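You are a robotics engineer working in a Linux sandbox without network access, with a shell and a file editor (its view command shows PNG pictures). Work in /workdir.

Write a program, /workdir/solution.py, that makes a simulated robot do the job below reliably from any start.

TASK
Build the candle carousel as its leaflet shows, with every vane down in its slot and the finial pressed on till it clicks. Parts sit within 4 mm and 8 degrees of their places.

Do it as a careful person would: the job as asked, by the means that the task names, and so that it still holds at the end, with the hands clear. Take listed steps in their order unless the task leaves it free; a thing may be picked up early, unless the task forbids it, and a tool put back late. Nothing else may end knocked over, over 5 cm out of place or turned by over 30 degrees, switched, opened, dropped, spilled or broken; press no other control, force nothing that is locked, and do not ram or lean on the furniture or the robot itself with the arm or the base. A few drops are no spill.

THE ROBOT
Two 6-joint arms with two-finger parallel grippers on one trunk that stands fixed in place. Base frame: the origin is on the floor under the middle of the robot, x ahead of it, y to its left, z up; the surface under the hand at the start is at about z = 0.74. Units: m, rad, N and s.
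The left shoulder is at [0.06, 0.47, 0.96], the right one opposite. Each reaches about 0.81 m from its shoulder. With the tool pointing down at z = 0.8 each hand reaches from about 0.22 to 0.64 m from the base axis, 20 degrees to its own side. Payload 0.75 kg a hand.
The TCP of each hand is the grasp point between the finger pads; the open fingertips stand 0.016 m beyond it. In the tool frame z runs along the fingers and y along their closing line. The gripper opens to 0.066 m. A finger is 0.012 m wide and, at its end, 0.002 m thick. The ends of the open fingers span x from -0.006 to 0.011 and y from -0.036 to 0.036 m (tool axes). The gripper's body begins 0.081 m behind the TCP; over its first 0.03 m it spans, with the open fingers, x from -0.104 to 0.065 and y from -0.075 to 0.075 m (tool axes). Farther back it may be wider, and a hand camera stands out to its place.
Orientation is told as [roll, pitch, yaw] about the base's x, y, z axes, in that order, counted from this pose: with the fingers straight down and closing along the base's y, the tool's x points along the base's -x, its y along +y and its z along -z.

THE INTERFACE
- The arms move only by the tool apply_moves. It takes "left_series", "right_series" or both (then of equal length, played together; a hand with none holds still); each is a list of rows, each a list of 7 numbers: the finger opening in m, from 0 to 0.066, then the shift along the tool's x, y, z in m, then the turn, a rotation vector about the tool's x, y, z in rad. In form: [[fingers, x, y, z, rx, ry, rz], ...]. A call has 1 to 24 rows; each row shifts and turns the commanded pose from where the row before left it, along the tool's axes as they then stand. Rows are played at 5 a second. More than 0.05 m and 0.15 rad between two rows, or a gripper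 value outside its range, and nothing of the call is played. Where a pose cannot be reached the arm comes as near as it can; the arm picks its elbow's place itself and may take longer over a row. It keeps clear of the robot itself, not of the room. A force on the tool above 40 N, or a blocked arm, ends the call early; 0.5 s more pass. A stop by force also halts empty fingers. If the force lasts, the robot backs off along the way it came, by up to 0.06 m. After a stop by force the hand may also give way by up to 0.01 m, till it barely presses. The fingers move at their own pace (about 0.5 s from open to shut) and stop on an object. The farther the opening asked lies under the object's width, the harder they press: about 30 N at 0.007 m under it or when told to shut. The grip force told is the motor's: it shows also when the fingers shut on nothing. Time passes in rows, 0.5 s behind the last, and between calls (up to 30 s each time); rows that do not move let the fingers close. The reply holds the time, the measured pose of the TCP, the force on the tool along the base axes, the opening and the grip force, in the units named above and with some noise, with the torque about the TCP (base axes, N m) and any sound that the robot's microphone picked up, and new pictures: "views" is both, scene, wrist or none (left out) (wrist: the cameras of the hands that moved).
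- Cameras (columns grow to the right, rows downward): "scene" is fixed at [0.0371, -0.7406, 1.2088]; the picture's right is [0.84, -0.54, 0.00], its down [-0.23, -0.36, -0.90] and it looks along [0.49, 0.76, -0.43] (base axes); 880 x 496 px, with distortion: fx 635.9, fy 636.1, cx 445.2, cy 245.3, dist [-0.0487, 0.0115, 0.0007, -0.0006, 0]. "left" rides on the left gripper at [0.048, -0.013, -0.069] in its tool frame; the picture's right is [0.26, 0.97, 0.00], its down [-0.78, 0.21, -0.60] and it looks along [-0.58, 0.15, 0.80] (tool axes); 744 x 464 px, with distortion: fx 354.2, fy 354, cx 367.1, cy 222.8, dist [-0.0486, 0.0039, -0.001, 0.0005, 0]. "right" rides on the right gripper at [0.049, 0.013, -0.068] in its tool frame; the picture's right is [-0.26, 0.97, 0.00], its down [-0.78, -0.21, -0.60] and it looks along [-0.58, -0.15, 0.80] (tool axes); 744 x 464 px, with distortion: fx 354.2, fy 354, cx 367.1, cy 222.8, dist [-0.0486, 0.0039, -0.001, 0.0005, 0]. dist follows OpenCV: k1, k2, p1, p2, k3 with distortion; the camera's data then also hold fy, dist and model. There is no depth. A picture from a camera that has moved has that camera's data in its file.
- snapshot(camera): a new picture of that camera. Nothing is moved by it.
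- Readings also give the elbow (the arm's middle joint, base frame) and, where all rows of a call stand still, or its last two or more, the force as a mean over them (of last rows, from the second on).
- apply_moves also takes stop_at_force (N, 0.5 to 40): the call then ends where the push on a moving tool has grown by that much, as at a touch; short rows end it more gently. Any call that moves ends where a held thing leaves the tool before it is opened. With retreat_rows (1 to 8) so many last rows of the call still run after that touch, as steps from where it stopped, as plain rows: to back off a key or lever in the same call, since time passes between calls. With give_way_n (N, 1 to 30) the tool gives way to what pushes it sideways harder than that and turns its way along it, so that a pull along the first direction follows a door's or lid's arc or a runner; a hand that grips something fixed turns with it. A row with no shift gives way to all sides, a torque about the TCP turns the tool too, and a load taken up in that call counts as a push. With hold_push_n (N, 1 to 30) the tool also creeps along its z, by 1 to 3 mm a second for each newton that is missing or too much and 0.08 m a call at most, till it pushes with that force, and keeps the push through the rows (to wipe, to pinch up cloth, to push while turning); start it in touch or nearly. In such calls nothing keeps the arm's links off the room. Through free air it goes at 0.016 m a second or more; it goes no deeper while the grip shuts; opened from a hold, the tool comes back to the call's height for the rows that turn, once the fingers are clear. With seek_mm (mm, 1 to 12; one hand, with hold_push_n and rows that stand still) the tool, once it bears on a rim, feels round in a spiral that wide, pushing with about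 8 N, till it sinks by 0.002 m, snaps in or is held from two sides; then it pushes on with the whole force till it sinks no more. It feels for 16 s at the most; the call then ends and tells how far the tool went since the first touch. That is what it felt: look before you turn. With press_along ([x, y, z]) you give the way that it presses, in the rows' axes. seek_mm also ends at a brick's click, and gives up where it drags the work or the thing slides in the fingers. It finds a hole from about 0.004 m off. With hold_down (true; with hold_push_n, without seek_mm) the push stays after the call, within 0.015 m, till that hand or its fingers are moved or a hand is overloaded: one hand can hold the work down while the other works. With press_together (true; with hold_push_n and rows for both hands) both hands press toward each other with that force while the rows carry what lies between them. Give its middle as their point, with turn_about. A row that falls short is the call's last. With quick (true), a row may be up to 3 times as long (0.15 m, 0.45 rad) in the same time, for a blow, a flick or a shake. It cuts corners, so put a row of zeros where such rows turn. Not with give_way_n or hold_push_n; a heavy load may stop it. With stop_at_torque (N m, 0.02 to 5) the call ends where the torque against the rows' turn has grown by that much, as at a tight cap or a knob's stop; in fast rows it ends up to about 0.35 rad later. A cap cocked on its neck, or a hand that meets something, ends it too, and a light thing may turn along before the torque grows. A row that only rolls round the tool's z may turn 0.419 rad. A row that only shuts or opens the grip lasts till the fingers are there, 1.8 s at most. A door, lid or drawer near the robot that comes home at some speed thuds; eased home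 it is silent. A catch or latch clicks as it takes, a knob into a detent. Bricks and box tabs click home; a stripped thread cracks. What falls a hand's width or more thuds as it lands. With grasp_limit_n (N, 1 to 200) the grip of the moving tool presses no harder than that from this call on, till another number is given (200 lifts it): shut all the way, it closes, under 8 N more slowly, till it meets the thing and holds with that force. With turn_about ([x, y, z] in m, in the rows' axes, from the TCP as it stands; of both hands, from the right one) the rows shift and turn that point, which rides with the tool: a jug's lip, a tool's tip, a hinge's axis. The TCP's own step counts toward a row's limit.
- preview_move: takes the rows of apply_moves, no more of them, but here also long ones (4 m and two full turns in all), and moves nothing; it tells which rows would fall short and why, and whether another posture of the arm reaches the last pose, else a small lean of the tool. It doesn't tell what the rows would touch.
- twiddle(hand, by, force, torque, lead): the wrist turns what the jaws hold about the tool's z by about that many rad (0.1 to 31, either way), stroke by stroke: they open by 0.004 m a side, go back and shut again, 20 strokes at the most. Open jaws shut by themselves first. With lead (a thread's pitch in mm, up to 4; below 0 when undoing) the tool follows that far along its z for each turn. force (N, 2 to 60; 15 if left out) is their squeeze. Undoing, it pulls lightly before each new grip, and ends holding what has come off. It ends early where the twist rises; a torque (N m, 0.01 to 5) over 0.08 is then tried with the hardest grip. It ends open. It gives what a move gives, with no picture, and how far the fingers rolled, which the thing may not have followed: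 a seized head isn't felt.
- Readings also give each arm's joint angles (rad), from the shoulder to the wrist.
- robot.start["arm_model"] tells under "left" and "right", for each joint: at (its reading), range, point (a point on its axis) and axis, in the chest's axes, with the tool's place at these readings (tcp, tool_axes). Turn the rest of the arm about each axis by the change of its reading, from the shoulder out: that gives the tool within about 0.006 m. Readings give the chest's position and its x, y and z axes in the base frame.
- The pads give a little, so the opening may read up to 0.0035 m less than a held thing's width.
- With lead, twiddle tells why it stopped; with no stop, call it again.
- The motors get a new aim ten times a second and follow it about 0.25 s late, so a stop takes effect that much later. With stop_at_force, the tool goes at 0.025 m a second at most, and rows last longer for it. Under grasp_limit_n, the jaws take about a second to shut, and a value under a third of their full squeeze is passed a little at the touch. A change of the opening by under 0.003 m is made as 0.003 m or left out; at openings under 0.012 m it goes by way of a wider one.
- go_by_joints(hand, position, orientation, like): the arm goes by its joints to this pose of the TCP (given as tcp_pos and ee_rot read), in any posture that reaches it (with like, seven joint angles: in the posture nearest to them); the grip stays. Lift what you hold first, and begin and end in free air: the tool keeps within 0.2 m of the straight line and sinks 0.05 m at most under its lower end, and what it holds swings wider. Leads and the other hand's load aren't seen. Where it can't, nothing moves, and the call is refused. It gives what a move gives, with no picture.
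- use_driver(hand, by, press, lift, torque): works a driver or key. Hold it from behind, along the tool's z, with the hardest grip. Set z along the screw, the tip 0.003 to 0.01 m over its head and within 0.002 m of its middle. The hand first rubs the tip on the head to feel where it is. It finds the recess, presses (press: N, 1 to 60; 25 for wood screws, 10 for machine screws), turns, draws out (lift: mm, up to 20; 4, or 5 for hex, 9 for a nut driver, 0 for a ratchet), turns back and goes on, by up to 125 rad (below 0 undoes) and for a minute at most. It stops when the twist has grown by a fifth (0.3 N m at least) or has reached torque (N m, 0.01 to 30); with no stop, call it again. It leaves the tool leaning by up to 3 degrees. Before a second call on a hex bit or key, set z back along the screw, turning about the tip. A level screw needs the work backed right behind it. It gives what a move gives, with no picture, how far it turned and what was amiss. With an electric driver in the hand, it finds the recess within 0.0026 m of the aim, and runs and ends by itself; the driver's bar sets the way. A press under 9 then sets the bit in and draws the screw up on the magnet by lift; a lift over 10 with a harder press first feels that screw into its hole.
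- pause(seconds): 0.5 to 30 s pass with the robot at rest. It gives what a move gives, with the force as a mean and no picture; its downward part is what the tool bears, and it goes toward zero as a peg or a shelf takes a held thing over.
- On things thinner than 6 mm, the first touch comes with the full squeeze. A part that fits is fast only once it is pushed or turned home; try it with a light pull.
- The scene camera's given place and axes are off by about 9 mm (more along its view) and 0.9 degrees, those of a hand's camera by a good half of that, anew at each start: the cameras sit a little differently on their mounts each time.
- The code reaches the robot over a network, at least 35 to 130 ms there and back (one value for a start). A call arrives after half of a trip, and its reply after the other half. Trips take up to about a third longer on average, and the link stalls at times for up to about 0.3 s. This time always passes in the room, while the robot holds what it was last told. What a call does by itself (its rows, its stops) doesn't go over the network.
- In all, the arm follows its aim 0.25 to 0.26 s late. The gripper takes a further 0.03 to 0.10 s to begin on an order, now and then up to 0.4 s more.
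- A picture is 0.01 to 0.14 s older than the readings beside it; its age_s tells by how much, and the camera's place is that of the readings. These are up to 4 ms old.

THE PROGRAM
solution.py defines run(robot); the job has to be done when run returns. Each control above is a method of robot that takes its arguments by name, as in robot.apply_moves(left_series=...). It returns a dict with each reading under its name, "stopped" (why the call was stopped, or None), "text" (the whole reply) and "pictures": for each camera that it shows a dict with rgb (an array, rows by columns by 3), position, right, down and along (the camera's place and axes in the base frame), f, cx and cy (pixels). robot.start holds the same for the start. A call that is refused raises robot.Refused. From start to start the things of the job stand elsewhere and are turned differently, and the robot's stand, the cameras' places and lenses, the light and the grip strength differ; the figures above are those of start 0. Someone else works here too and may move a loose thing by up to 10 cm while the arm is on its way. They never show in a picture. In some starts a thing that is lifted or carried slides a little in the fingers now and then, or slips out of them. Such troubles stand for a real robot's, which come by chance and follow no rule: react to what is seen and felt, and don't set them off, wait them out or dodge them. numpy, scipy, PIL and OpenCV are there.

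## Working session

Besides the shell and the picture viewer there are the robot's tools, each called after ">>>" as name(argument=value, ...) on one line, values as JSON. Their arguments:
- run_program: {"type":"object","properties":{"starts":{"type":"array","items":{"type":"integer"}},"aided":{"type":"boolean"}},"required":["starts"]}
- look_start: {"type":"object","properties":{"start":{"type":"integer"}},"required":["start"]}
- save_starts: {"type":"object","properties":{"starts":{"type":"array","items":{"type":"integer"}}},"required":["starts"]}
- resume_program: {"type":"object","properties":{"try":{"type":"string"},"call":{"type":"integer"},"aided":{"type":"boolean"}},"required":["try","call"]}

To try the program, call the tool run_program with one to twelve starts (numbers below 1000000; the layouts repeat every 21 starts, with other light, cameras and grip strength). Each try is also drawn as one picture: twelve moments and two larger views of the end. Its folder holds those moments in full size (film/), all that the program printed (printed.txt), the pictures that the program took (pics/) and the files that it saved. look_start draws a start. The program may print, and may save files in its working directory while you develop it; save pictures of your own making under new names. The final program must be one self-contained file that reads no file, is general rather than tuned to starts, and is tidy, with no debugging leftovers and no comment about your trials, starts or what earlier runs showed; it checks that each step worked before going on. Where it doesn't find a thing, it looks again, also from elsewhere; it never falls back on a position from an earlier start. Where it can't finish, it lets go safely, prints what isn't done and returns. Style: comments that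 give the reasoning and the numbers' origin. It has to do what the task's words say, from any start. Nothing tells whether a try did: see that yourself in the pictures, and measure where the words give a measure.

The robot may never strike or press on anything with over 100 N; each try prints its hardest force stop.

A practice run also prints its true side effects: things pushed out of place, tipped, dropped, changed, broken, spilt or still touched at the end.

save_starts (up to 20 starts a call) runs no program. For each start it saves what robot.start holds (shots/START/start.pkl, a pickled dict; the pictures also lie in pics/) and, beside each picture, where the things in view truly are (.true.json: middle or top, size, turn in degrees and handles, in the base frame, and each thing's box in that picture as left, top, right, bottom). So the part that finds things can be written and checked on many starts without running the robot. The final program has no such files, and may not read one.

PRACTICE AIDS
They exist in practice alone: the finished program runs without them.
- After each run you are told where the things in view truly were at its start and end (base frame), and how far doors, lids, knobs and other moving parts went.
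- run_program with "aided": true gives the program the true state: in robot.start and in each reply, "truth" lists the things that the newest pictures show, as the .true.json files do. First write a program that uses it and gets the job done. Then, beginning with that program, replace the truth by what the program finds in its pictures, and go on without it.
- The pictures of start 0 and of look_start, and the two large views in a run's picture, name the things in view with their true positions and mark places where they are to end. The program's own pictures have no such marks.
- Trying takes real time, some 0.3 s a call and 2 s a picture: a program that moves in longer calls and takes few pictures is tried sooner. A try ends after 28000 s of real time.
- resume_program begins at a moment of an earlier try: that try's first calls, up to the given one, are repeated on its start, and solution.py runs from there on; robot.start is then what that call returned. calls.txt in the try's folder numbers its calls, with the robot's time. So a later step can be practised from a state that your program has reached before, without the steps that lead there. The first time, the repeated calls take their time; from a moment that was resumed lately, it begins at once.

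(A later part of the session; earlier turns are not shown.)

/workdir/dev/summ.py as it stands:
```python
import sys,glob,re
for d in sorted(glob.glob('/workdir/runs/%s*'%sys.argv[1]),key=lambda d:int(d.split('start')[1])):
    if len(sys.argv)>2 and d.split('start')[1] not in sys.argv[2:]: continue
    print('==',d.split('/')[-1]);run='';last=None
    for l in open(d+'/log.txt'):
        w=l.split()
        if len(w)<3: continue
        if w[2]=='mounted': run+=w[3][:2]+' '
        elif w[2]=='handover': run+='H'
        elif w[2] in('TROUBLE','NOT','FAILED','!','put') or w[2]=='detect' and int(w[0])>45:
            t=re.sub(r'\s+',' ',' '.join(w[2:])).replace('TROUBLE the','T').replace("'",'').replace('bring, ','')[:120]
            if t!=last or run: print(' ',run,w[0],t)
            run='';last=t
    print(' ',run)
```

>>> run_program(starts=[10,11,12,13,14,15,16,17,18,19,20], aided=true)

```text
start 10: the program ran to its end; ended at 2635 s after 1165 calls; force stops 0; side effects: none; picture: runs/024_start10/film.png
truly, at the start (base frame, m): carousel platter middle [0.504, -0.152, 0.83], turned 82.0 degrees; wooden tree middle [0.627, 0.08, 0.757], turned -107.0 degrees; wooden tree middle [0.578, 0.179, 0.776], turned 84.0 degrees; wooden tree middle [0.411, -0.132, 0.776], turned -89.0 degrees; turned post middle [0.328, -0.09, 0.818], turned -90.0 degrees; turned post middle [0.328, -0.15, 0.818], turned -90.0 degrees; cross beam middle [0.263, 0.08, 0.753], turned -90.0 degrees; small taper middle [0.253, -0.09, 0.784], turned -90.0 degrees; small taper middle [0.253, -0.14, 0.784], turned -90.0 degrees; small taper middle [0.253, -0.19, 0.784], turned -90.0 degrees; small taper middle [0.253, -0.24, 0.784], turned -90.0 degrees;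 rotor hub middle [0.333, -0.225, 0.763], turned -36.0 degrees; rotor vane middle [0.294, 0.4, 0.767], turned 0.0 degrees; rotor vane middle [0.311, 0.334, 0.758], turned 169.0 degrees; rotor vane middle [0.328, 0.295, 0.758], turned 1.0 degrees; rotor vane middle [0.444, 0.4, 0.767], turned 0.0 degrees
truly, at the end (base frame, m): carousel platter middle [0.438, 0.08, 0.849], turned 156.0 degrees; wooden tree middle [0.416, 0.109, 0.801], turned 141.0 degrees; wooden tree middle [0.474, 0.084, 0.801], turned 47.0 degrees; wooden tree middle [0.423, 0.047, 0.801], turned -132.0 degrees; turned post middle [0.438, 0.162, 0.834], turned -64.0 degrees; turned post middle [0.438, -0.002, 0.834], turned -112.0 degrees; cross beam middle [0.437, 0.079, 0.894], turned -90.0 degrees; small taper middle [0.378, 0.02, 0.802], turned 0.0 degrees; small taper middle [0.497, 0.139, 0.802], turned -103.0 degrees; small taper middle [0.378, 0.139, 0.802], turned 110.0 degrees; small taper middle [0.497, 0.02, 0.802], turned 154.0 degrees; rotor hub middle [0.438, 0.079, 0.929], turned 92.0 degrees; rotor vane middle [0.439, 0.021, 0.936], turned -88.0 degrees; rotor vane middle [0.388, 0.048, 0.937], turned -148.0 degrees; rotor vane middle [0.435, 0.138, 0.941], turned 92.0 degrees; rotor vane middle [0.487, 0.11, 0.941], turned 32.0 degrees
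The carousel is built.
1165 2635 cpu 218
1165 2635 mounted 19 troubles 3

start 11: the program ran to its end; ended at 2269 s after 1013 calls; force stops 0; side effects: none; picture: runs/024_start11/film.png
truly, at the start (base frame, m): carousel platter middle [0.496, -0.407, 0.83], turned 13.0 degrees; wooden tree middle [0.462, -0.24, 0.776], turned 57.0 degrees; wooden tree middle [0.575, -0.222, 0.776], turned 54.0 degrees; wooden tree middle [0.572, -0.096, 0.776], turned -172.0 degrees; turned post middle [0.328, -0.24, 0.818], turned -90.0 degrees; turned post middle [0.328, -0.3, 0.818], turned -90.0 degrees; cross beam middle [0.263, -0.07, 0.753], turned -90.0 degrees; small taper middle [0.253, -0.24, 0.784], turned -90.0 degrees; small taper middle [0.253, -0.29, 0.784], turned -90.0 degrees; small taper middle [0.253, -0.34, 0.784], turned -90.0 degrees; rotor hub middle [0.378, -0.432, 0.763], turned 61.0 degrees; rotor vane middle [0.294, 0.25, 0.767], turned 0.0 degrees; rotor vane middle [0.337, 0.166, 0.758], turned -4.0 degrees; rotor vane middle [0.3, 0.074, 0.759], turned 150.0 degrees; rotor vane middle [0.567, 0.127, 0.758], turned 18.0 degrees; rotor vane middle [0.444, 0.18, 0.767], turned 0.0 degrees
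truly, at the end (base frame, m): carousel platter middle [0.438, -0.07, 0.849], turned 26.0 degrees; wooden tree middle [0.418, -0.1, 0.801], turned -5.0 degrees; wooden tree middle [0.422, -0.037, 0.801], turned -86.0 degrees; wooden tree middle [0.474, -0.072, 0.801], turned -117.0 degrees; turned post middle [0.438, 0.012, 0.834], turned 34.0 degrees; turned post middle [0.438, -0.152, 0.834], turned -150.0 degrees; cross beam middle [0.437, -0.071, 0.894], turned -90.0 degrees; small taper middle [0.497, -0.011, 0.802], turned -87.0 degrees; small taper middle [0.498, -0.129, 0.802], turned -176.0 degrees; small taper middle [0.378, -0.13, 0.802], turned 8.0 degrees; small taper middle [0.378, -0.01, 0.802], turned 31.0 degrees; rotor hub middle [0.438, -0.07, 0.929], turned -157.0 degrees; rotor vane middle [0.39, -0.036, 0.939], turned 143.0 degrees; rotor vane middle [0.492, -0.047, 0.939], turned 23.0 degrees; rotor vane middle [0.485, -0.105, 0.938], turned -37.0 degrees; rotor vane middle [0.384, -0.094, 0.938], turned -157.0 degrees
/workdir/dev/harness.py:70: RuntimeWarning: invalid value encountered in arccos
  log(' pick',part.kind.name,hand,part.T[:3,3]*1e3,'up',part.T[2,:3],'w %.1f cost %.1f tilt %.0f skew %.0f'%(grip.width[0]*1e3,grip.cost[0],np.arccos(-T[2,2])/DEG,norm(between(grip.G[0],grip.open_at[0])[3:])/DEG),'at',apply(grip.G[0],PADS)*1e3);return orig(s,part,hand,grip,T)
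The carousel is built.
1013 2269 cpu 192
1013 2269 mounted 19 troubles 5

start 12: the program ran to its end; ended at 2352 s after 1075 calls; force stops 0; side effects: none; picture: runs/024_start12/film.png
truly, at the start (base frame, m): carousel platter middle [0.602, -0.226, 0.83], turned 174.0 degrees; wooden tree middle [0.648, 0.088, 0.768], turned 2.0 degrees; wooden tree middle [0.67, -0.044, 0.755], turned 92.0 degrees; wooden tree middle [0.417, -0.042, 0.776], turned 179.0 degrees; turned post middle [0.378, -0.04, 0.818], turned -90.0 degrees; turned post middle [0.378, -0.1, 0.818], turned -90.0 degrees; cross beam middle [0.319, 0.077, 0.753], turned 65.0 degrees; small taper middle [0.303, -0.04, 0.784], turned -90.0 degrees; small taper middle [0.303, -0.09, 0.784], turned -90.0 degrees; small taper middle [0.303, -0.14, 0.784], turned -90.0 degrees; small taper middle [0.303, -0.19, 0.784], turned -90.0 degrees; rotor hub middle [0.429, -0.192, 0.763], turned 103.0 degrees; rotor vane middle [0.368, 0.441, 0.758], turned 166.0 degrees; rotor vane middle [0.344, 0.38, 0.767], turned 0.0 degrees; rotor vane middle [0.328, 0.291, 0.754], turned 13.0 degrees; rotor vane middle [0.568, 0.456, 0.758], turned 19.0 degrees
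truly, at the end (base frame, m): carousel platter middle [0.488, 0.13, 0.849], turned -95.0 degrees; wooden tree middle [0.524, 0.127, 0.801], turned -60.0 degrees; wooden tree middle [0.472, 0.163, 0.801], turned 46.0 degrees; wooden tree middle [0.468, 0.101, 0.801], turned 65.0 degrees; turned post middle [0.488, 0.048, 0.834], turned -16.0 degrees; turned post middle [0.488, 0.212, 0.834], turned -59.0 degrees; cross beam middle [0.488, 0.13, 0.894], turned 90.0 degrees; small taper middle [0.429, 0.189, 0.802], turned -24.0 degrees; small taper middle [0.429, 0.071, 0.802], turned -33.0 degrees; small taper middle [0.547, 0.071, 0.802], turned -145.0 degrees; small taper middle [0.548, 0.189, 0.802], turned -103.0 degrees; rotor hub middle [0.488, 0.13, 0.929], turned 152.0 degrees; rotor vane middle [0.436, 0.157, 0.938], turned 152.0 degrees; rotor vane middle [0.438, 0.098, 0.937], turned -147.0 degrees; rotor vane middle [0.485, 0.188, 0.939], turned 92.0 degrees; rotor vane middle [0.49, 0.071, 0.938], turned -87.0 degrees
The carousel is built.
1075 2352 cpu 183
1075 2352 mounted 19 troubles 1

start 13: the program ran to its end; ended at 2427 s after 1072 calls; force stops 0; side effects: none; picture: runs/024_start13/film.png
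truly, at the start (base frame, m): carousel platter middle [0.53, -0.217, 0.83], turned 0.0 degrees; wooden tree middle [0.471, -0.057, 0.776], turned -48.0 degrees; wooden tree middle [0.586, -0.126, 0.776], turned -57.0 degrees; wooden tree middle [0.625, -0.068, 0.776], turned 15.0 degrees; turned post middle [0.378, -0.09, 0.818], turned -90.0 degrees; turned post middle [0.378, -0.15, 0.818], turned -90.0 degrees; cross beam middle [0.313, 0.08, 0.753], turned -90.0 degrees; small taper middle [0.303, -0.09, 0.784], turned -90.0 degrees; small taper middle [0.303, -0.14, 0.784], turned -90.0 degrees; small taper middle [0.303, -0.19, 0.784], turned -90.0 degrees; small taper middle [0.303, -0.24, 0.784], turned -90.0 degrees; rotor hub middle [0.384, -0.251, 0.763], turned -55.0 degrees; rotor vane middle [0.361, 0.402, 0.758], turned 126.0 degrees; rotor vane middle [0.344, 0.33, 0.767], turned 0.0 degrees; rotor vane middle [0.265, 0.116, 0.75], turned -81.0 degrees; rotor vane middle [0.602, 0.348, 0.758], turned -111.0 degrees
truly, at the end (base frame, m): carousel platter middle [0.488, 0.08, 0.849], turned -89.0 degrees; wooden tree middle [0.524, 0.081, 0.801], turned -80.0 degrees; wooden tree middle [0.47, 0.111, 0.801], turned -120.0 degrees; wooden tree middle [0.471, 0.049, 0.801], turned 90.0 degrees; turned post middle [0.488, -0.002, 0.834], turned -79.0 degrees; turned post middle [0.488, 0.162, 0.834], turned 166.0 degrees; cross beam middle [0.489, 0.08, 0.894], turned -90.0 degrees; small taper middle [0.548, 0.02, 0.802], turned -180.0 degrees; small taper middle [0.548, 0.139, 0.802], turned -109.0 degrees; small taper middle [0.429, 0.02, 0.802], turned -153.0 degrees; small taper middle [0.429, 0.14, 0.802], turned 97.0 degrees; rotor vane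 middle [0.539, 0.109, 0.938], turned 31.0 degrees; rotor vane middle [0.487, 0.138, 0.94], turned 90.0 degrees; rotor vane middle [0.489, 0.021, 0.937], turned -90.0 degrees; rotor vane middle [0.65, 0.075, 0.751], turned -108.0 degrees; rotor vane middle [0.539, 0.051, 0.937], turned -30.0 degrees
1072 2427 FAILED RuntimeError('enough')
1072 2427 cpu 251
1072 2427 mounted 17 troubles 13

start 14: the program ran to its end; ended at 2472 s after 1094 calls; force stops 2, the hardest at 47 N; side effects: none; picture: runs/024_start14/film.png
truly, at the start (base frame, m): carousel platter middle [0.567, -0.331, 0.83], turned -89.0 degrees; wooden tree middle [0.626, -0.066, 0.757], turned 87.0 degrees; wooden tree middle [0.454, -0.164, 0.776], turned 8.0 degrees; wooden tree middle [0.38, -0.109, 0.776], turned 143.0 degrees; turned post middle [0.328, -0.14, 0.818], turned -90.0 degrees; turned post middle [0.328, -0.2, 0.818], turned -90.0 degrees; cross beam middle [0.263, 0.03, 0.753], turned -90.0 degrees; small taper middle [0.253, -0.14, 0.784], turned -90.0 degrees; small taper middle [0.253, -0.19, 0.784], turned -90.0 degrees; small taper middle [0.253, -0.24, 0.784], turned -90.0 degrees; small taper middle [0.253, -0.29, 0.784], turned -90.0 degrees; rotor hub middle [0.384, -0.224, 0.763], turned -170.0 degrees; rotor vane middle [0.239, 0.373, 0.755], turned 9.0 degrees; rotor vane middle [0.294, 0.28, 0.767], turned 0.0 degrees; rotor vane middle [0.403, 0.289, 0.76], turned 20.0 degrees; rotor vane middle [0.57, 0.272, 0.75], turned -31.0 degrees
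truly, at the end (base frame, m): carousel platter middle [0.438, 0.03, 0.849], turned -96.0 degrees; wooden tree middle [0.423, 0.063, 0.801], turned 49.0 degrees; wooden tree middle [0.416, 0.001, 0.801], turned -20.0 degrees; turned post middle [0.438, -0.052, 0.834], turned -128.0 degrees; cross beam middle [0.437, 0.03, 0.894], turned -90.0 degrees; small taper middle [0.497, 0.089, 0.802], turned -89.0 degrees; small taper middle [0.379, -0.029, 0.802], turned -13.0 degrees; rotor hub middle [0.438, 0.03, 0.929], turned -114.0 degrees; rotor vane middle [0.239, 0.373, 0.755], turned 9.0 degrees; rotor vane middle [0.404, 0.078, 0.94], turned 126.0 degrees; rotor vane middle [0.414, -0.023, 0.94], turned -114.0 degrees; rotor vane middle [0.473, -0.017, 0.937], turned -54.0 degrees; rotor vane middle [0.462, 0.084, 0.937], turned 66.0 degrees; carousel finial middle [0.615, -0.029, 0.749], turned 140.0 degrees; folded yellow t-shirt middle [0.392, 0.534, 0.771], turned -86.0 degrees; folded yellow t-shirt middle [0.395, 0.527, 0.75], turned -88.0 degrees
1094 2472 FAILED RuntimeError('enough')
1094 2472 cpu 243
1094 2472 mounted 17 troubles 13

start 15: the program ran to its end; ended at 2287 s after 1052 calls; force stops 0; side effects: none; picture: runs/024_start15/film.png
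truly, at the start (base frame, m): carousel platter middle [0.494, -0.234, 0.83], turned -72.0 degrees; wooden tree middle [0.636, -0.104, 0.776], turned 67.0 degrees; wooden tree middle [0.631, 0.098, 0.776], turned -74.0 degrees; wooden tree middle [0.595, -0.174, 0.776], turned -157.0 degrees; turned post middle [0.378, -0.14, 0.818], turned -90.0 degrees; turned post middle [0.378, -0.2, 0.818], turned -90.0 degrees; cross beam middle [0.313, 0.03, 0.753], turned -90.0 degrees; small taper middle [0.303, -0.14, 0.784], turned -90.0 degrees; small taper middle [0.303, -0.19, 0.784], turned -90.0 degrees; small taper middle [0.303, -0.24, 0.784], turned -90.0 degrees; small taper middle [0.303, -0.29, 0.784], turned -90.0 degrees; rotor hub middle [0.356, -0.295, 0.763], turned -2.0 degrees; rotor vane middle [0.29, 0.31, 0.762], turned -76.0 degrees; rotor vane middle [0.395, 0.286, 0.759], turned -15.0 degrees; rotor vane middle [0.344, 0.21, 0.767], turned 0.0 degrees; rotor vane middle [0.579, 0.245, 0.758], turned 7.0 degrees
truly, at the end (base frame, m): carousel platter middle [0.488, 0.03, 0.849], turned -86.0 degrees; wooden tree middle [0.472, -0.003, 0.801], turned 126.0 degrees; wooden tree middle [0.524, 0.032, 0.801], turned -107.0 degrees; wooden tree middle [0.468, 0.06, 0.801], turned -116.0 degrees; turned post middle [0.488, -0.052, 0.834], turned 109.0 degrees; turned post middle [0.488, 0.112, 0.834], turned 149.0 degrees; cross beam middle [0.487, 0.03, 0.894], turned -90.0 degrees; small taper middle [0.547, -0.029, 0.802], turned -176.0 degrees; small taper middle [0.428, 0.089, 0.802], turned -33.0 degrees; small taper middle [0.547, 0.089, 0.802], turned -96.0 degrees; small taper middle [0.428, -0.029, 0.802], turned -130.0 degrees; rotor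 hub middle [0.488, 0.03, 0.929], turned -151.0 degrees; rotor vane middle [0.29, 0.31, 0.762], turned -76.0 degrees; rotor vane middle [0.538, 0.058, 0.941], turned 29.0 degrees; rotor vane middle [0.437, 0.06, 0.936], turned 149.0 degrees; rotor vane middle [0.436, 0.001, 0.936], turned -151.0 degrees
1052 2287 FAILED RuntimeError('enough')
1052 2287 cpu 168
1052 2287 mounted 17 troubles 13

start 16: the program ran to its end; ended at 2040 s after 873 calls; force stops 0; side effects: bt salt tipped; bt salt was pushed out of place; cc vane2 is still touched; picture: runs/024_start16/film.png
truly, at the start (base frame, m): carousel platter middle [0.623, -0.246, 0.83], turned 173.0 degrees; wooden tree middle [0.314, -0.096, 0.776], turned -155.0 degrees; wooden tree middle [0.504, -0.184, 0.776], turned -10.0 degrees; wooden tree middle [0.421, -0.131, 0.776], turned -177.0 degrees; turned post middle [0.378, -0.14, 0.818], turned -90.0 degrees; turned post middle [0.378, -0.2, 0.818], turned -90.0 degrees; cross beam middle [0.284, 0.043, 0.753], turned -110.0 degrees; small taper middle [0.303, -0.14, 0.784], turned -90.0 degrees; small taper middle [0.303, -0.19, 0.784], turned -90.0 degrees; small taper middle [0.303, -0.24, 0.784], turned -90.0 degrees; small taper middle [0.303, -0.29, 0.784], turned -90.0 degrees; rotor hub middle [0.507, -0.259, 0.763], turned 101.0 degrees; rotor vane middle [0.423, 0.333, 0.761], turned -5.0 degrees; rotor vane middle [0.288, 0.277, 0.758], turned -28.0 degrees; rotor vane middle [0.344, 0.21, 0.767], turned 0.0 degrees; rotor vane middle [0.605, 0.371, 0.752], turned -20.0 degrees
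truly, at the end (base frame, m): carousel platter middle [0.616, -0.101, 0.877], turned 172.0 degrees; wooden tree middle [0.649, -0.091, 0.827], turned -125.0 degrees; wooden tree middle [0.611, -0.14, 0.831], turned 159.0 degrees; wooden tree middle [0.588, -0.083, 0.826], turned 75.0 degrees; turned post middle [0.636, -0.182, 0.867], turned -128.0 degrees; turned post middle [0.596, -0.023, 0.855], turned 30.0 degrees; cross beam middle [0.616, -0.098, 0.921], turned 104.0 degrees; small taper middle [0.688, -0.147, 0.833], turned -149.0 degrees; small taper middle [0.659, -0.033, 0.824], turned -78.0 degrees; small taper middle [0.544, -0.062, 0.826], turned 101.0 degrees; small taper middle [0.574, -0.177, 0.834], turned -117.0 degrees; rotor hub middle [0.616, -0.095, 0.956], turned -161.0 degrees; rotor vane middle [0.57, 0.206, 0.761], turned 2.0 degrees; rotor vane middle [0.287, 0.173, 0.75], turned 149.0 degrees; rotor vane middle [0.536, 0.068, 0.963], turned 37.0 degrees; rotor vane middle [0.699, 0.355, 0.751], turned -30.0 degrees
873 2039 FAILED RuntimeError('enough')
873 2039 cpu 198
873 2039 mounted 12 troubles 13

start 17: the program ran to its end; ended at 4897 s after 1931 calls; force stops 0; side effects: none; picture: runs/024_start17/film.png
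truly, at the start (base frame, m): carousel platter middle [0.588, -0.395, 0.83], turned -152.0 degrees; wooden tree middle [0.629, -0.14, 0.776], turned 175.0 degrees; wooden tree middle [0.548, -0.262, 0.776], turned 54.0 degrees; wooden tree middle [0.425, -0.266, 0.776], turned -1.0 degrees; turned post middle [0.378, -0.24, 0.818], turned -90.0 degrees; turned post middle [0.378, -0.3, 0.818], turned -90.0 degrees; cross beam middle [0.313, -0.07, 0.753], turned -90.0 degrees; small taper middle [0.303, -0.24, 0.784], turned -90.0 degrees; small taper middle [0.303, -0.29, 0.784], turned -90.0 degrees; small taper middle [0.303, -0.34, 0.784], turned -90.0 degrees; small taper middle [0.303, -0.39, 0.784], turned -90.0 degrees; rotor hub middle [0.434, -0.398, 0.763], turned 145.0 degrees; rotor vane middle [0.344, 0.25, 0.767], turned 0.0 degrees; rotor vane middle [0.344, 0.18, 0.767], turned 0.0 degrees; rotor vane middle [0.298, 0.088, 0.757], turned -143.0 degrees; rotor vane middle [0.463, 0.126, 0.759], turned -9.0 degrees
truly, at the end (base frame, m): carousel platter middle [0.488, -0.07, 0.849], turned 154.0 degrees; wooden tree middle [0.468, -0.04, 0.801], turned 153.0 degrees; wooden tree middle [0.472, -0.103, 0.801], turned 55.0 degrees; wooden tree middle [0.524, -0.068, 0.801], turned -25.0 degrees; turned post middle [0.488, 0.012, 0.834], turned 100.0 degrees; turned post middle [0.488, -0.152, 0.834], turned -157.0 degrees; cross beam middle [0.488, -0.07, 0.894], turned -90.0 degrees; small taper middle [0.548, -0.011, 0.802], turned -94.0 degrees; small taper middle [0.429, -0.13, 0.802], turned -117.0 degrees; small taper middle [0.428, -0.011, 0.802], turned -105.0 degrees; rotor hub middle [0.488, -0.07, 0.929], turned -82.0 degrees;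 rotor vane middle [0.344, 0.247, 0.768], turned -4.0 degrees; rotor vane middle [0.542, -0.092, 0.939], turned -22.0 degrees; rotor vane middle [0.442, -0.106, 0.939], turned -142.0 degrees; rotor vane middle [0.479, -0.012, 0.938], turned 98.0 degrees; rotor vane middle [0.621, 0.203, 0.758], turned 87.0 degrees
1931 4897 FAILED RuntimeError('enough')
1931 4897 cpu 558
1931 4897 mounted 15 troubles 13

start 18: the program ran to its end; ended at 3093 s after 1298 calls; force stops 3, the hardest at 46 N; side effects: none; picture: runs/024_start18/film.png
truly, at the start (base frame, m): carousel platter middle [0.567, -0.275, 0.83], turned 13.0 degrees; wooden tree middle [0.658, -0.052, 0.768], turned 103.0 degrees; wooden tree middle [0.263, -0.068, 0.776], turned 174.0 degrees; wooden tree middle [0.487, -0.182, 0.776], turned 3.0 degrees; turned post middle [0.378, -0.14, 0.818], turned -90.0 degrees; turned post middle [0.378, -0.2, 0.818], turned -90.0 degrees; cross beam middle [0.291, 0.085, 0.753], turned -75.0 degrees; small taper middle [0.303, -0.14, 0.784], turned -90.0 degrees; small taper middle [0.303, -0.19, 0.784], turned -90.0 degrees; small taper middle [0.303, -0.24, 0.784], turned -90.0 degrees; small taper middle [0.303, -0.29, 0.784], turned -90.0 degrees; rotor hub middle [0.36, -0.356, 0.76], turned -13.0 degrees; rotor vane middle [0.344, 0.35, 0.767], turned 0.0 degrees; rotor vane middle [0.291, 0.274, 0.758], turned 164.0 degrees; rotor vane middle [0.344, 0.21, 0.767], turned 0.0 degrees; rotor vane middle [0.549, 0.422, 0.751], turned 14.0 degrees
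truly, at the end (base frame, m): carousel platter middle [0.487, 0.028, 0.849], turned 35.0 degrees; wooden tree middle [0.472, -0.005, 0.801], turned 151.0 degrees; wooden tree middle [0.523, 0.031, 0.801], turned -145.0 degrees; wooden tree middle [0.466, 0.058, 0.801], turned -117.0 degrees; turned post middle [0.486, 0.11, 0.834], turned -44.0 degrees; turned post middle [0.487, -0.054, 0.834], turned -119.0 degrees; cross beam middle [0.487, 0.028, 0.894], turned 90.0 degrees; small taper middle [0.546, 0.088, 0.802], turned -89.0 degrees; small taper middle [0.428, -0.031, 0.802], turned -129.0 degrees; small taper middle [0.427, 0.088, 0.802], turned 90.0 degrees; small taper middle [0.546, -0.031, 0.802], turned 158.0 degrees; rotor hub middle [0.487, 0.028, 0.929], turned 155.0 degrees; rotor vane middle [0.493, -0.03, 0.938], turned -85.0 degrees; rotor vane middle [0.541, 0.003, 0.936], turned -25.0 degrees; rotor vane middle [0.482, 0.086, 0.939], turned 95.0 degrees; rotor vane middle [0.549, 0.422, 0.751], turned 14.0 degrees
1298 3093 FAILED RuntimeError('enough')
1298 3093 cpu 354
1298 3093 mounted 17 troubles 13

start 19: the program ran to its end; ended at 1515 s after 627 calls; force stops 0; side effects: none; picture: runs/024_start19/film.png
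truly, at the start (base frame, m): carousel platter middle [0.656, -0.18, 0.83], turned -1.0 degrees; wooden tree middle [0.316, 0.015, 0.776], turned -29.0 degrees; wooden tree middle [0.483, -0.068, 0.776], turned -107.0 degrees; wooden tree middle [0.7, 0.253, 0.768], turned -161.0 degrees; turned post middle [0.428, -0.04, 0.818], turned -90.0 degrees; turned post middle [0.428, -0.1, 0.818], turned -90.0 degrees; cross beam middle [0.356, 0.172, 0.753], turned -105.0 degrees; small taper middle [0.353, -0.04, 0.784], turned -90.0 degrees; small taper middle [0.353, -0.09, 0.784], turned -90.0 degrees; small taper middle [0.353, -0.14, 0.784], turned -90.0 degrees; small taper middle [0.353, -0.19, 0.784], turned -90.0 degrees; rotor hub middle [0.506, -0.202, 0.763], turned 110.0 degrees; rotor vane middle [0.41, 0.451, 0.758], turned 132.0 degrees; rotor vane middle [0.367, 0.363, 0.758], turned -3.0 degrees; rotor vane middle [0.394, 0.31, 0.767], turned 0.0 degrees; rotor vane middle [0.544, 0.45, 0.767], turned 0.0 degrees
truly, at the end (base frame, m): carousel platter middle [0.538, 0.13, 0.849], turned 41.0 degrees; wooden tree middle [0.574, 0.137, 0.801], turned 23.0 degrees; wooden tree middle [0.515, 0.157, 0.801], turned -132.0 degrees; wooden tree middle [0.527, 0.096, 0.801], turned -124.0 degrees; turned post middle [0.538, 0.048, 0.834], turned -28.0 degrees; turned post middle [0.538, 0.212, 0.834], turned 165.0 degrees; cross beam middle [0.539, 0.129, 0.894], turned 90.0 degrees; small taper middle [0.479, 0.189, 0.802], turned -56.0 degrees; small taper middle [0.598, 0.189, 0.802], turned -98.0 degrees; small taper middle [0.479, 0.07, 0.802], turned -56.0 degrees; small taper middle [0.353, -0.19, 0.784], turned -90.0 degrees; rotor hub middle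 [0.506, -0.202, 0.763], turned 110.0 degrees; rotor vane middle [0.41, 0.451, 0.758], turned 132.0 degrees; rotor vane middle [0.367, 0.363, 0.758], turned -3.0 degrees; rotor vane middle [0.394, 0.31, 0.767], turned 0.0 degrees; rotor vane middle [0.544, 0.45, 0.767], turned 0.0 degrees
627 1515 FAILED RuntimeError('enough')
627 1515 cpu 170
627 1515 mounted 10 troubles 13

start 20: the program ran to its end; ended at 2536 s after 1164 calls; force stops 0; side effects: none; picture: runs/024_start20/film.png
truly, at the start (base frame, m): carousel platter middle [0.619, -0.299, 0.83], turned -16.0 degrees; wooden tree middle [0.539, -0.171, 0.776], turned 143.0 degrees; wooden tree middle [0.628, 0.06, 0.776], turned -43.0 degrees; wooden tree middle [0.514, -0.234, 0.776], turned 62.0 degrees; turned post middle [0.378, -0.19, 0.818], turned -90.0 degrees; turned post middle [0.378, -0.25, 0.818], turned -90.0 degrees; cross beam middle [0.29, -0.038, 0.753], turned 103.0 degrees; small taper middle [0.303, -0.19, 0.784], turned -90.0 degrees; small taper middle [0.303, -0.24, 0.784], turned -90.0 degrees; small taper middle [0.303, -0.29, 0.784], turned -90.0 degrees; small taper middle [0.303, -0.34, 0.784], turned -90.0 degrees; rotor hub middle [0.449, -0.298, 0.763], turned 175.0 degrees; rotor vane middle [0.339, 0.312, 0.757], turned 142.0 degrees; rotor vane middle [0.344, 0.23, 0.767], turned 0.0 degrees; rotor vane middle [0.313, 0.134, 0.758], turned 163.0 degrees; rotor vane middle [0.526, 0.312, 0.758], turned 59.0 degrees
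truly, at the end (base frame, m): carousel platter middle [0.488, -0.02, 0.849], turned 32.0 degrees; wooden tree middle [0.469, 0.01, 0.801], turned 27.0 degrees; wooden tree middle [0.472, -0.052, 0.801], turned 2.0 degrees; wooden tree middle [0.524, -0.018, 0.801], turned 43.0 degrees; turned post middle [0.488, -0.102, 0.834], turned -152.0 degrees; turned post middle [0.488, 0.062, 0.834], turned 116.0 degrees; cross beam middle [0.488, -0.02, 0.894], turned 90.0 degrees; small taper middle [0.548, 0.04, 0.802], turned -80.0 degrees; small taper middle [0.429, -0.08, 0.802], turned -126.0 degrees; small taper middle [0.429, 0.04, 0.802], turned 48.0 degrees; small taper middle [0.547, -0.08, 0.802], turned 168.0 degrees; rotor hub middle [0.488, -0.02, 0.929], turned -84.0 degrees; rotor vane middle [0.441, -0.055, 0.939], turned -144.0 degrees; rotor vane middle [0.483, 0.038, 0.939], turned 96.0 degrees; rotor vane middle [0.435, 0.004, 0.94], turned 156.0 degrees; rotor vane middle [0.494, -0.079, 0.938], turned -84.0 degrees
/workdir/dev/harness.py:70: RuntimeWarning: invalid value encountered in arccos
  log(' pick',part.kind.name,hand,part.T[:3,3]*1e3,'up',part.T[2,:3],'w %.1f cost %.1f tilt %.0f skew %.0f'%(grip.width[0]*1e3,grip.cost[0],np.arccos(-T[2,2])/DEG,norm(between(grip.G[0],grip.open_at[0])[3:])/DEG),'at',apply(grip.G[0],PADS)*1e3);return orig(s,part,hand,grip,T)
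The carousel is built.
1164 2536 cpu 308
1164 2536 mounted 19 troubles 12
```

```bash
cd /workdir && wc -l src/*.py && python dev/summ.py 024 | head -300
```

```text
   190 src/10_geom.py
    45 src/15_colour.py
   190 src/20_calib.py
   195 src/30_shape.py
    73 src/35_parts.py
   172 src/50_fit.py
   228 src/55_find.py
    20 src/56_kinds.py
    71 src/57_around.py
   247 src/60_rig.py
   144 src/70_room.py
   105 src/75_grips.py
   161 src/80_plan.py
   252 src/85_watch.py
   157 src/87_hands.py
   342 src/90_job.py
  2592 total
== 024_start10
  pl tr  117 T tree is not where it was [pick]
   136 detect 8 tree 0.80 [ 414.7 -131.5 748.3] up 1.00 missing []
  tr Htr po po be ta ta ta ta hu va va va HHva HHva  930 T vane is not where it was [pick]
   954 detect 10 vane 0.89 [356.9 369.1 752.5] up 0.12 missing []
  HHva H 1078 T finial has slid in the fingers [run, approach]
   1122 ! apply_moves None [heard: snap]
  fi 19 
== 024_start11
  pl tr tr  155 T tree is not where it was [pick]
   175 detect 8 tree 0.79 [ 460.8 -242. 748.9] up 1.00 missing []
  tr po po be ta ta ta ta  533 NOT mounted hub [-3.7 -1. -4.8 5.8 -1.1 -0.4] 0.43
   533 T hub does not sit in its place [run]
  hu va H 609 T fingers did not get the vane [hand_over, grasp]
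  HH 672 NOT mounted vane [ 1. -1.4 0.8 -8.8 2.2 -2.1] 0.83
   672 T vane does not sit in its place [run]
  va va H 744 T fingers did not get the vane [hand_over, grasp]
  Hva va Hva H 974 ! apply_moves None [heard: snap]
  fi 19 
== 024_start12
  pl tr tr Htr po po be HHta ta ta ta Hhu va va va va Hva va  986 T fingers did not get the finial [pick, grasp]
   1004 detect 8 fini 0.93 [609.1 361.2 759.4] up 0.12 missing []
   1042 ! apply_moves None [heard: snap]
  fi 19 
== 024_start13
  pl tr tr tr  214 T fingers did not get the post [pick, grasp]
   234 detect 8 post 0.90 [374. -95.3 748.2] up 1.00 missing []
  po po be ta ta ta ta hu va va HHva HHHva HH 936 Tre is no clear way for the left arm [run, approach, go]
  va  972 TROUBLE no vane can be taken to its place [bring]
   1072 FAILED RuntimeError(enough)
  17 
== 024_start14
  pl tr  119 T tree is not where it was [pick]
   137 detect 8 tree 0.76 [ 449.4 -165.9 747.1] up 1.00 missing []
  tr Htr po po be ta ta ta ta hu Hva va va H 752 ! apply_moves None [right hand out of reach, approached as far as the arm can: row 13 (row 13: joint 2 at its end (1 is 
   754 TROUBLE right hand out of reach, approached as far as the arm can: row 13 (row 13: joint 2 at its end (1 is at the shoul
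  HHva  833 T fingers did not get the vane [pick, grasp]
   846 detect 6 vane 0.78 [373. 366.3 751.3] up -0.00 missing []
   861 T fingers did not get the vane [pick, grasp]
   882 detect 7 vane 0.86 [373.1 366.2 750.6] up 0.00 missing []
  HHva  972 TROUBLE no vane can be taken to its place [bring]
   1017 ! apply_moves stopped in row 8 (left hand): the force on the tool passed its limit at 47 N (the readings are from after 
   1017 TROUBLE stopped in row 8 (left hand): the force on the tool passed its limit at 47 N (the readings are from after the st
   1035 detect 7 vane 0.94 [196.5 363.5 750.2] up 0.46 missing []
   1044 ! apply_moves stopped in row 9 (left hand): the force on the tool passed its limit at 43 N (the readings are from after 
   1044 TROUBLE stopped in row 9 (left hand): the force on the tool passed its limit at 43 N (the readings are from after the st
   1061 detect 6 vane 0.90 [196.4 363.4 750.3] up 0.45 missing []
   1072 TROUBLE no vane can be taken to its place [bring]
   1094 FAILED RuntimeError(enough)
  17 
== 024_start15
  pl tr tr tr po po be ta ta  482 NOT mounted taper [ 0.1 -0.2 -1.8 0.8 -0.3 -0. ] 0.38
   482 T taper does not sit in its place [run]
  ta ta hu H 625 T vane does not lie in the hand as expected [run, lower, look, track]
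  va va va HHva Hva  925 TROUBLE no vane can be taken to its place [bring]
   1052 FAILED RuntimeError(enough)
  17 
== 024_start16
  pl tr  139 T tree is not where it was [pick]
   158 detect 8 tree 0.74 [ 422.8 -130.3 746.8] up 1.00 missing []
   161 T tree is not where it was [pick]
   179 detect 8 missing [tree]
   221 detect 24 tree 0.78 [ 505.8 -183.2 747.5] up 1.00 missing []
   226 T tree is not where it was [pick]
   245 detect 8 tree 0.76 [ 422.7 -130.3 747. ] up 1.00 missing []
  tr tr po po Hbe  462 ! apply_moves stopped in row 13 (right hand): the held thing left the tool; the commanded pose is now the measured one [
   462 TROUBLE stopped in row 13 (right hand): the held thing left the tool; the commanded pose is now the measured one [pick, 
  ta ta ta ta hu  713 ! apply_moves None [heard: thud]
   716 T vane does not lie in the hand as expected [run, approach, look, track]
   725 T hub is not to be seen clearly [run, approach, look]
  HH 783 T hub is not to be seen clearly [run, approach, look]
   783 put down vane left
   785 Tre is no place to put the vane down [put_down]
   789 T hub is not to be seen clearly [run, approach, look]
  H 821 T hub is not to be seen clearly [run, approach, look]
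   821 put down vane right
   849 detect 8 vane 0.89 [ 466.2 -171.5 793.5] up 0.97 missing []
   866 T hub is not to be seen clearly [run, approach, look]
   873 FAILED RuntimeError(enough)
  12 
== 024_start17
   47 T platter is not where it was [pick]
   68 detect 8 missing [platter]
   101 detect 21 tree 0.75 [ 562. -244.8 746.7] up 1.00 missing [platter]
   101 detect 21 missing [platter]
   251 detect 82 missing [platter]
   251 TROUBLE no platter is to be found [find_again]
   251 detect 0 missing [platter]
   417 detect 71 missing [platter]
   417 TROUBLE no platter is to be found [find_again]
   417 detect 0 missing [platter]
   605 detect 75 missing [platter]
   605 TROUBLE no platter is to be found [find_again]
   605 detect 0 missing [platter]
   774 detect 69 missing [platter]
   774 TROUBLE no platter is to be found [find_again]
   774 detect 0 missing [platter]
   944 detect 71 missing [platter]
   944 TROUBLE no platter is to be found [find_again]
   944 detect 0 missing [platter]
   1112 detect 70 plat 0.76 [ 709.7 -384. 739.2] up 1.00 missing []
  pl tr tr tr po po be ta ta ta ta hu H 1686 Tre is no clear way for the right arm [run, approach, go]
  va Hva va  1841 T fingers did not get the vane [pick, grasp]
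   1861 detect 8 vane 0.97 [305.2 250.5 763.8] up 1.00 missing []
   1864 Tre is no clear way for the left arm [pick, go]
   1874 T fingers did not get the vane [pick, grasp]
   1892 detect 8 vane 0.90 [305.2 249.7 764.1] up 1.00 missing []
   1908 T fingers did not get the vane [pick, grasp]
   1928 detect 8 vane 0.84 [304.8 249.6 762.6] up 1.00 missing []
   1931 Tre is no clear way for the left arm [pick, go]
   1931 FAILED RuntimeError(enough)
  15 
== 024_start18
  pl tr tr tr po po be ta ta ta ta hu va va Hva  723 T fingers did not get the vane [pick, grasp]
   743 detect 8 vane 0.91 [294.6 349.4 765. ] up 1.00 missing []
   760 T fingers did not get the vane [pick, grasp]
   780 detect 8 vane 0.96 [294.7 349.3 765.1] up 1.00 missing []
   794 T fingers did not get the vane [pick, grasp]
   814 detect 8 vane 0.92 [297. 350.3 764.7] up 1.00 missing []
   833 T fingers did not get the vane [pick, grasp]
   853 detect 7 vane 0.94 [296.9 350.4 765. ] up 1.00 missing []
   862 ! apply_moves stopped in row 13 (left hand): the force on the tool passed its limit at 40 N (the readings are from after
   862 TROUBLE stopped in row 13 (left hand): the force on the tool passed its limit at 40 N (the readings are from after the s
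   885 detect 8 vane 0.90 [296.7 350.2 764.8] up 1.00 missing []
   899 ! apply_moves stopped in row 9 (left hand): the force on the tool passed its limit at 46 N (the readings are from after 
   899 TROUBLE stopped in row 9 (left hand): the force on the tool passed its limit at 46 N (the readings are from after the st
   920 detect 8 vane 0.88 [295.8 348.9 765.7] up 1.00 missing []
   931 ! apply_moves stopped in row 9 (left hand): the force on the tool passed its limit at 44 N (the readings are from after 
   931 TROUBLE stopped in row 9 (left hand): the force on the tool passed its limit at 44 N (the readings are from after the st
   952 detect 8 fini 0.85 [406.7 390.6 754.5] up 0.12 vane 0.93 [293.5 348.4 765.1] up 1.00 missing []
   973 T fingers did not get the vane [pick, grasp]
   994 detect 9 vane 0.91 [293.6 348. 765.1] up 1.00 missing []
   1010 T fingers did not get the vane [pick, grasp]
   1035 detect 9 vane 0.87 [295.5 348.1 765.7] up 1.00 missing []
   1047 T fingers did not get the vane [pick, grasp]
   1066 detect 8 vane 0.95 [293.3 347.8 764.3] up 1.00 missing []
   1076 T fingers did not get the vane [pick, grasp]
   1095 detect 8 vane 0.94 [293.8 347.9 764.6] up 1.00 missing []
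  HHva Hva  1280 T vane is not where it was [pick]
   1297 detect 7 vane 0.92 [500.5 412.9 759.5] up -0.86 missing []
   1298 Tre is no clear way for the left arm [pick, go]
   1298 FAILED RuntimeError(enough)
  17 
== 024_start19
  pl  96 Tre is no clear way for the left arm [run, approach, go]
  tr tr tr po po be ta ta ta  499 TROUBLE no taper can be taken to its place [bring]
   627 FAILED RuntimeError(enough)
  10 
== 024_start20
  pl tr tr tr  205 T post does not lie in the hand as expected [pick, track]
  po po H 351 NOT mounted beam [-1.3 2.6 3.9 -0.8 28.7 0.7] 0.49
   351 T beam does not sit in its place [run]
  be ta ta ta ta hu va va Hva  705 T fingers did not get the vane [pick, grasp]
   726 detect 9 vane 0.94 [459.4 229.9 765.7] up 1.00 missing []
   737 T fingers did not get the vane [pick, grasp]
   752 detect 7 vane 0.95 [459.4 230. 765.7] up 1.00 missing []
   762 T fingers did not get the vane [pick, grasp]
   781 detect 8 vane 0.95 [459.4 229.8 766. ] up 1.00 missing []
   792 T fingers did not get the vane [pick, grasp]
   812 detect 8 vane 0.95 [459.4 230. 765.4] up 1.00 missing []
   822 T fingers did not get the vane [pick, grasp]
   842 detect 8 vane 0.95 [459.5 229.9 765.6] up 1.00 missing []
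  HHva H 965 Tre is no clear way for the right arm [run, approach, go]
   965 put down vane right
   986 detect 6 vane 0.88 [ 476.6 -337.7 754.8] up 0.12 missing []
   1022 NOT mounted vane [-0.6 -2. 2.3 -2.7 0.9 1.7] 0.37
   1022 T vane does not sit in its place [run]
  va va H 1126 ! apply_moves None [heard: snap]
  fi 19 
```

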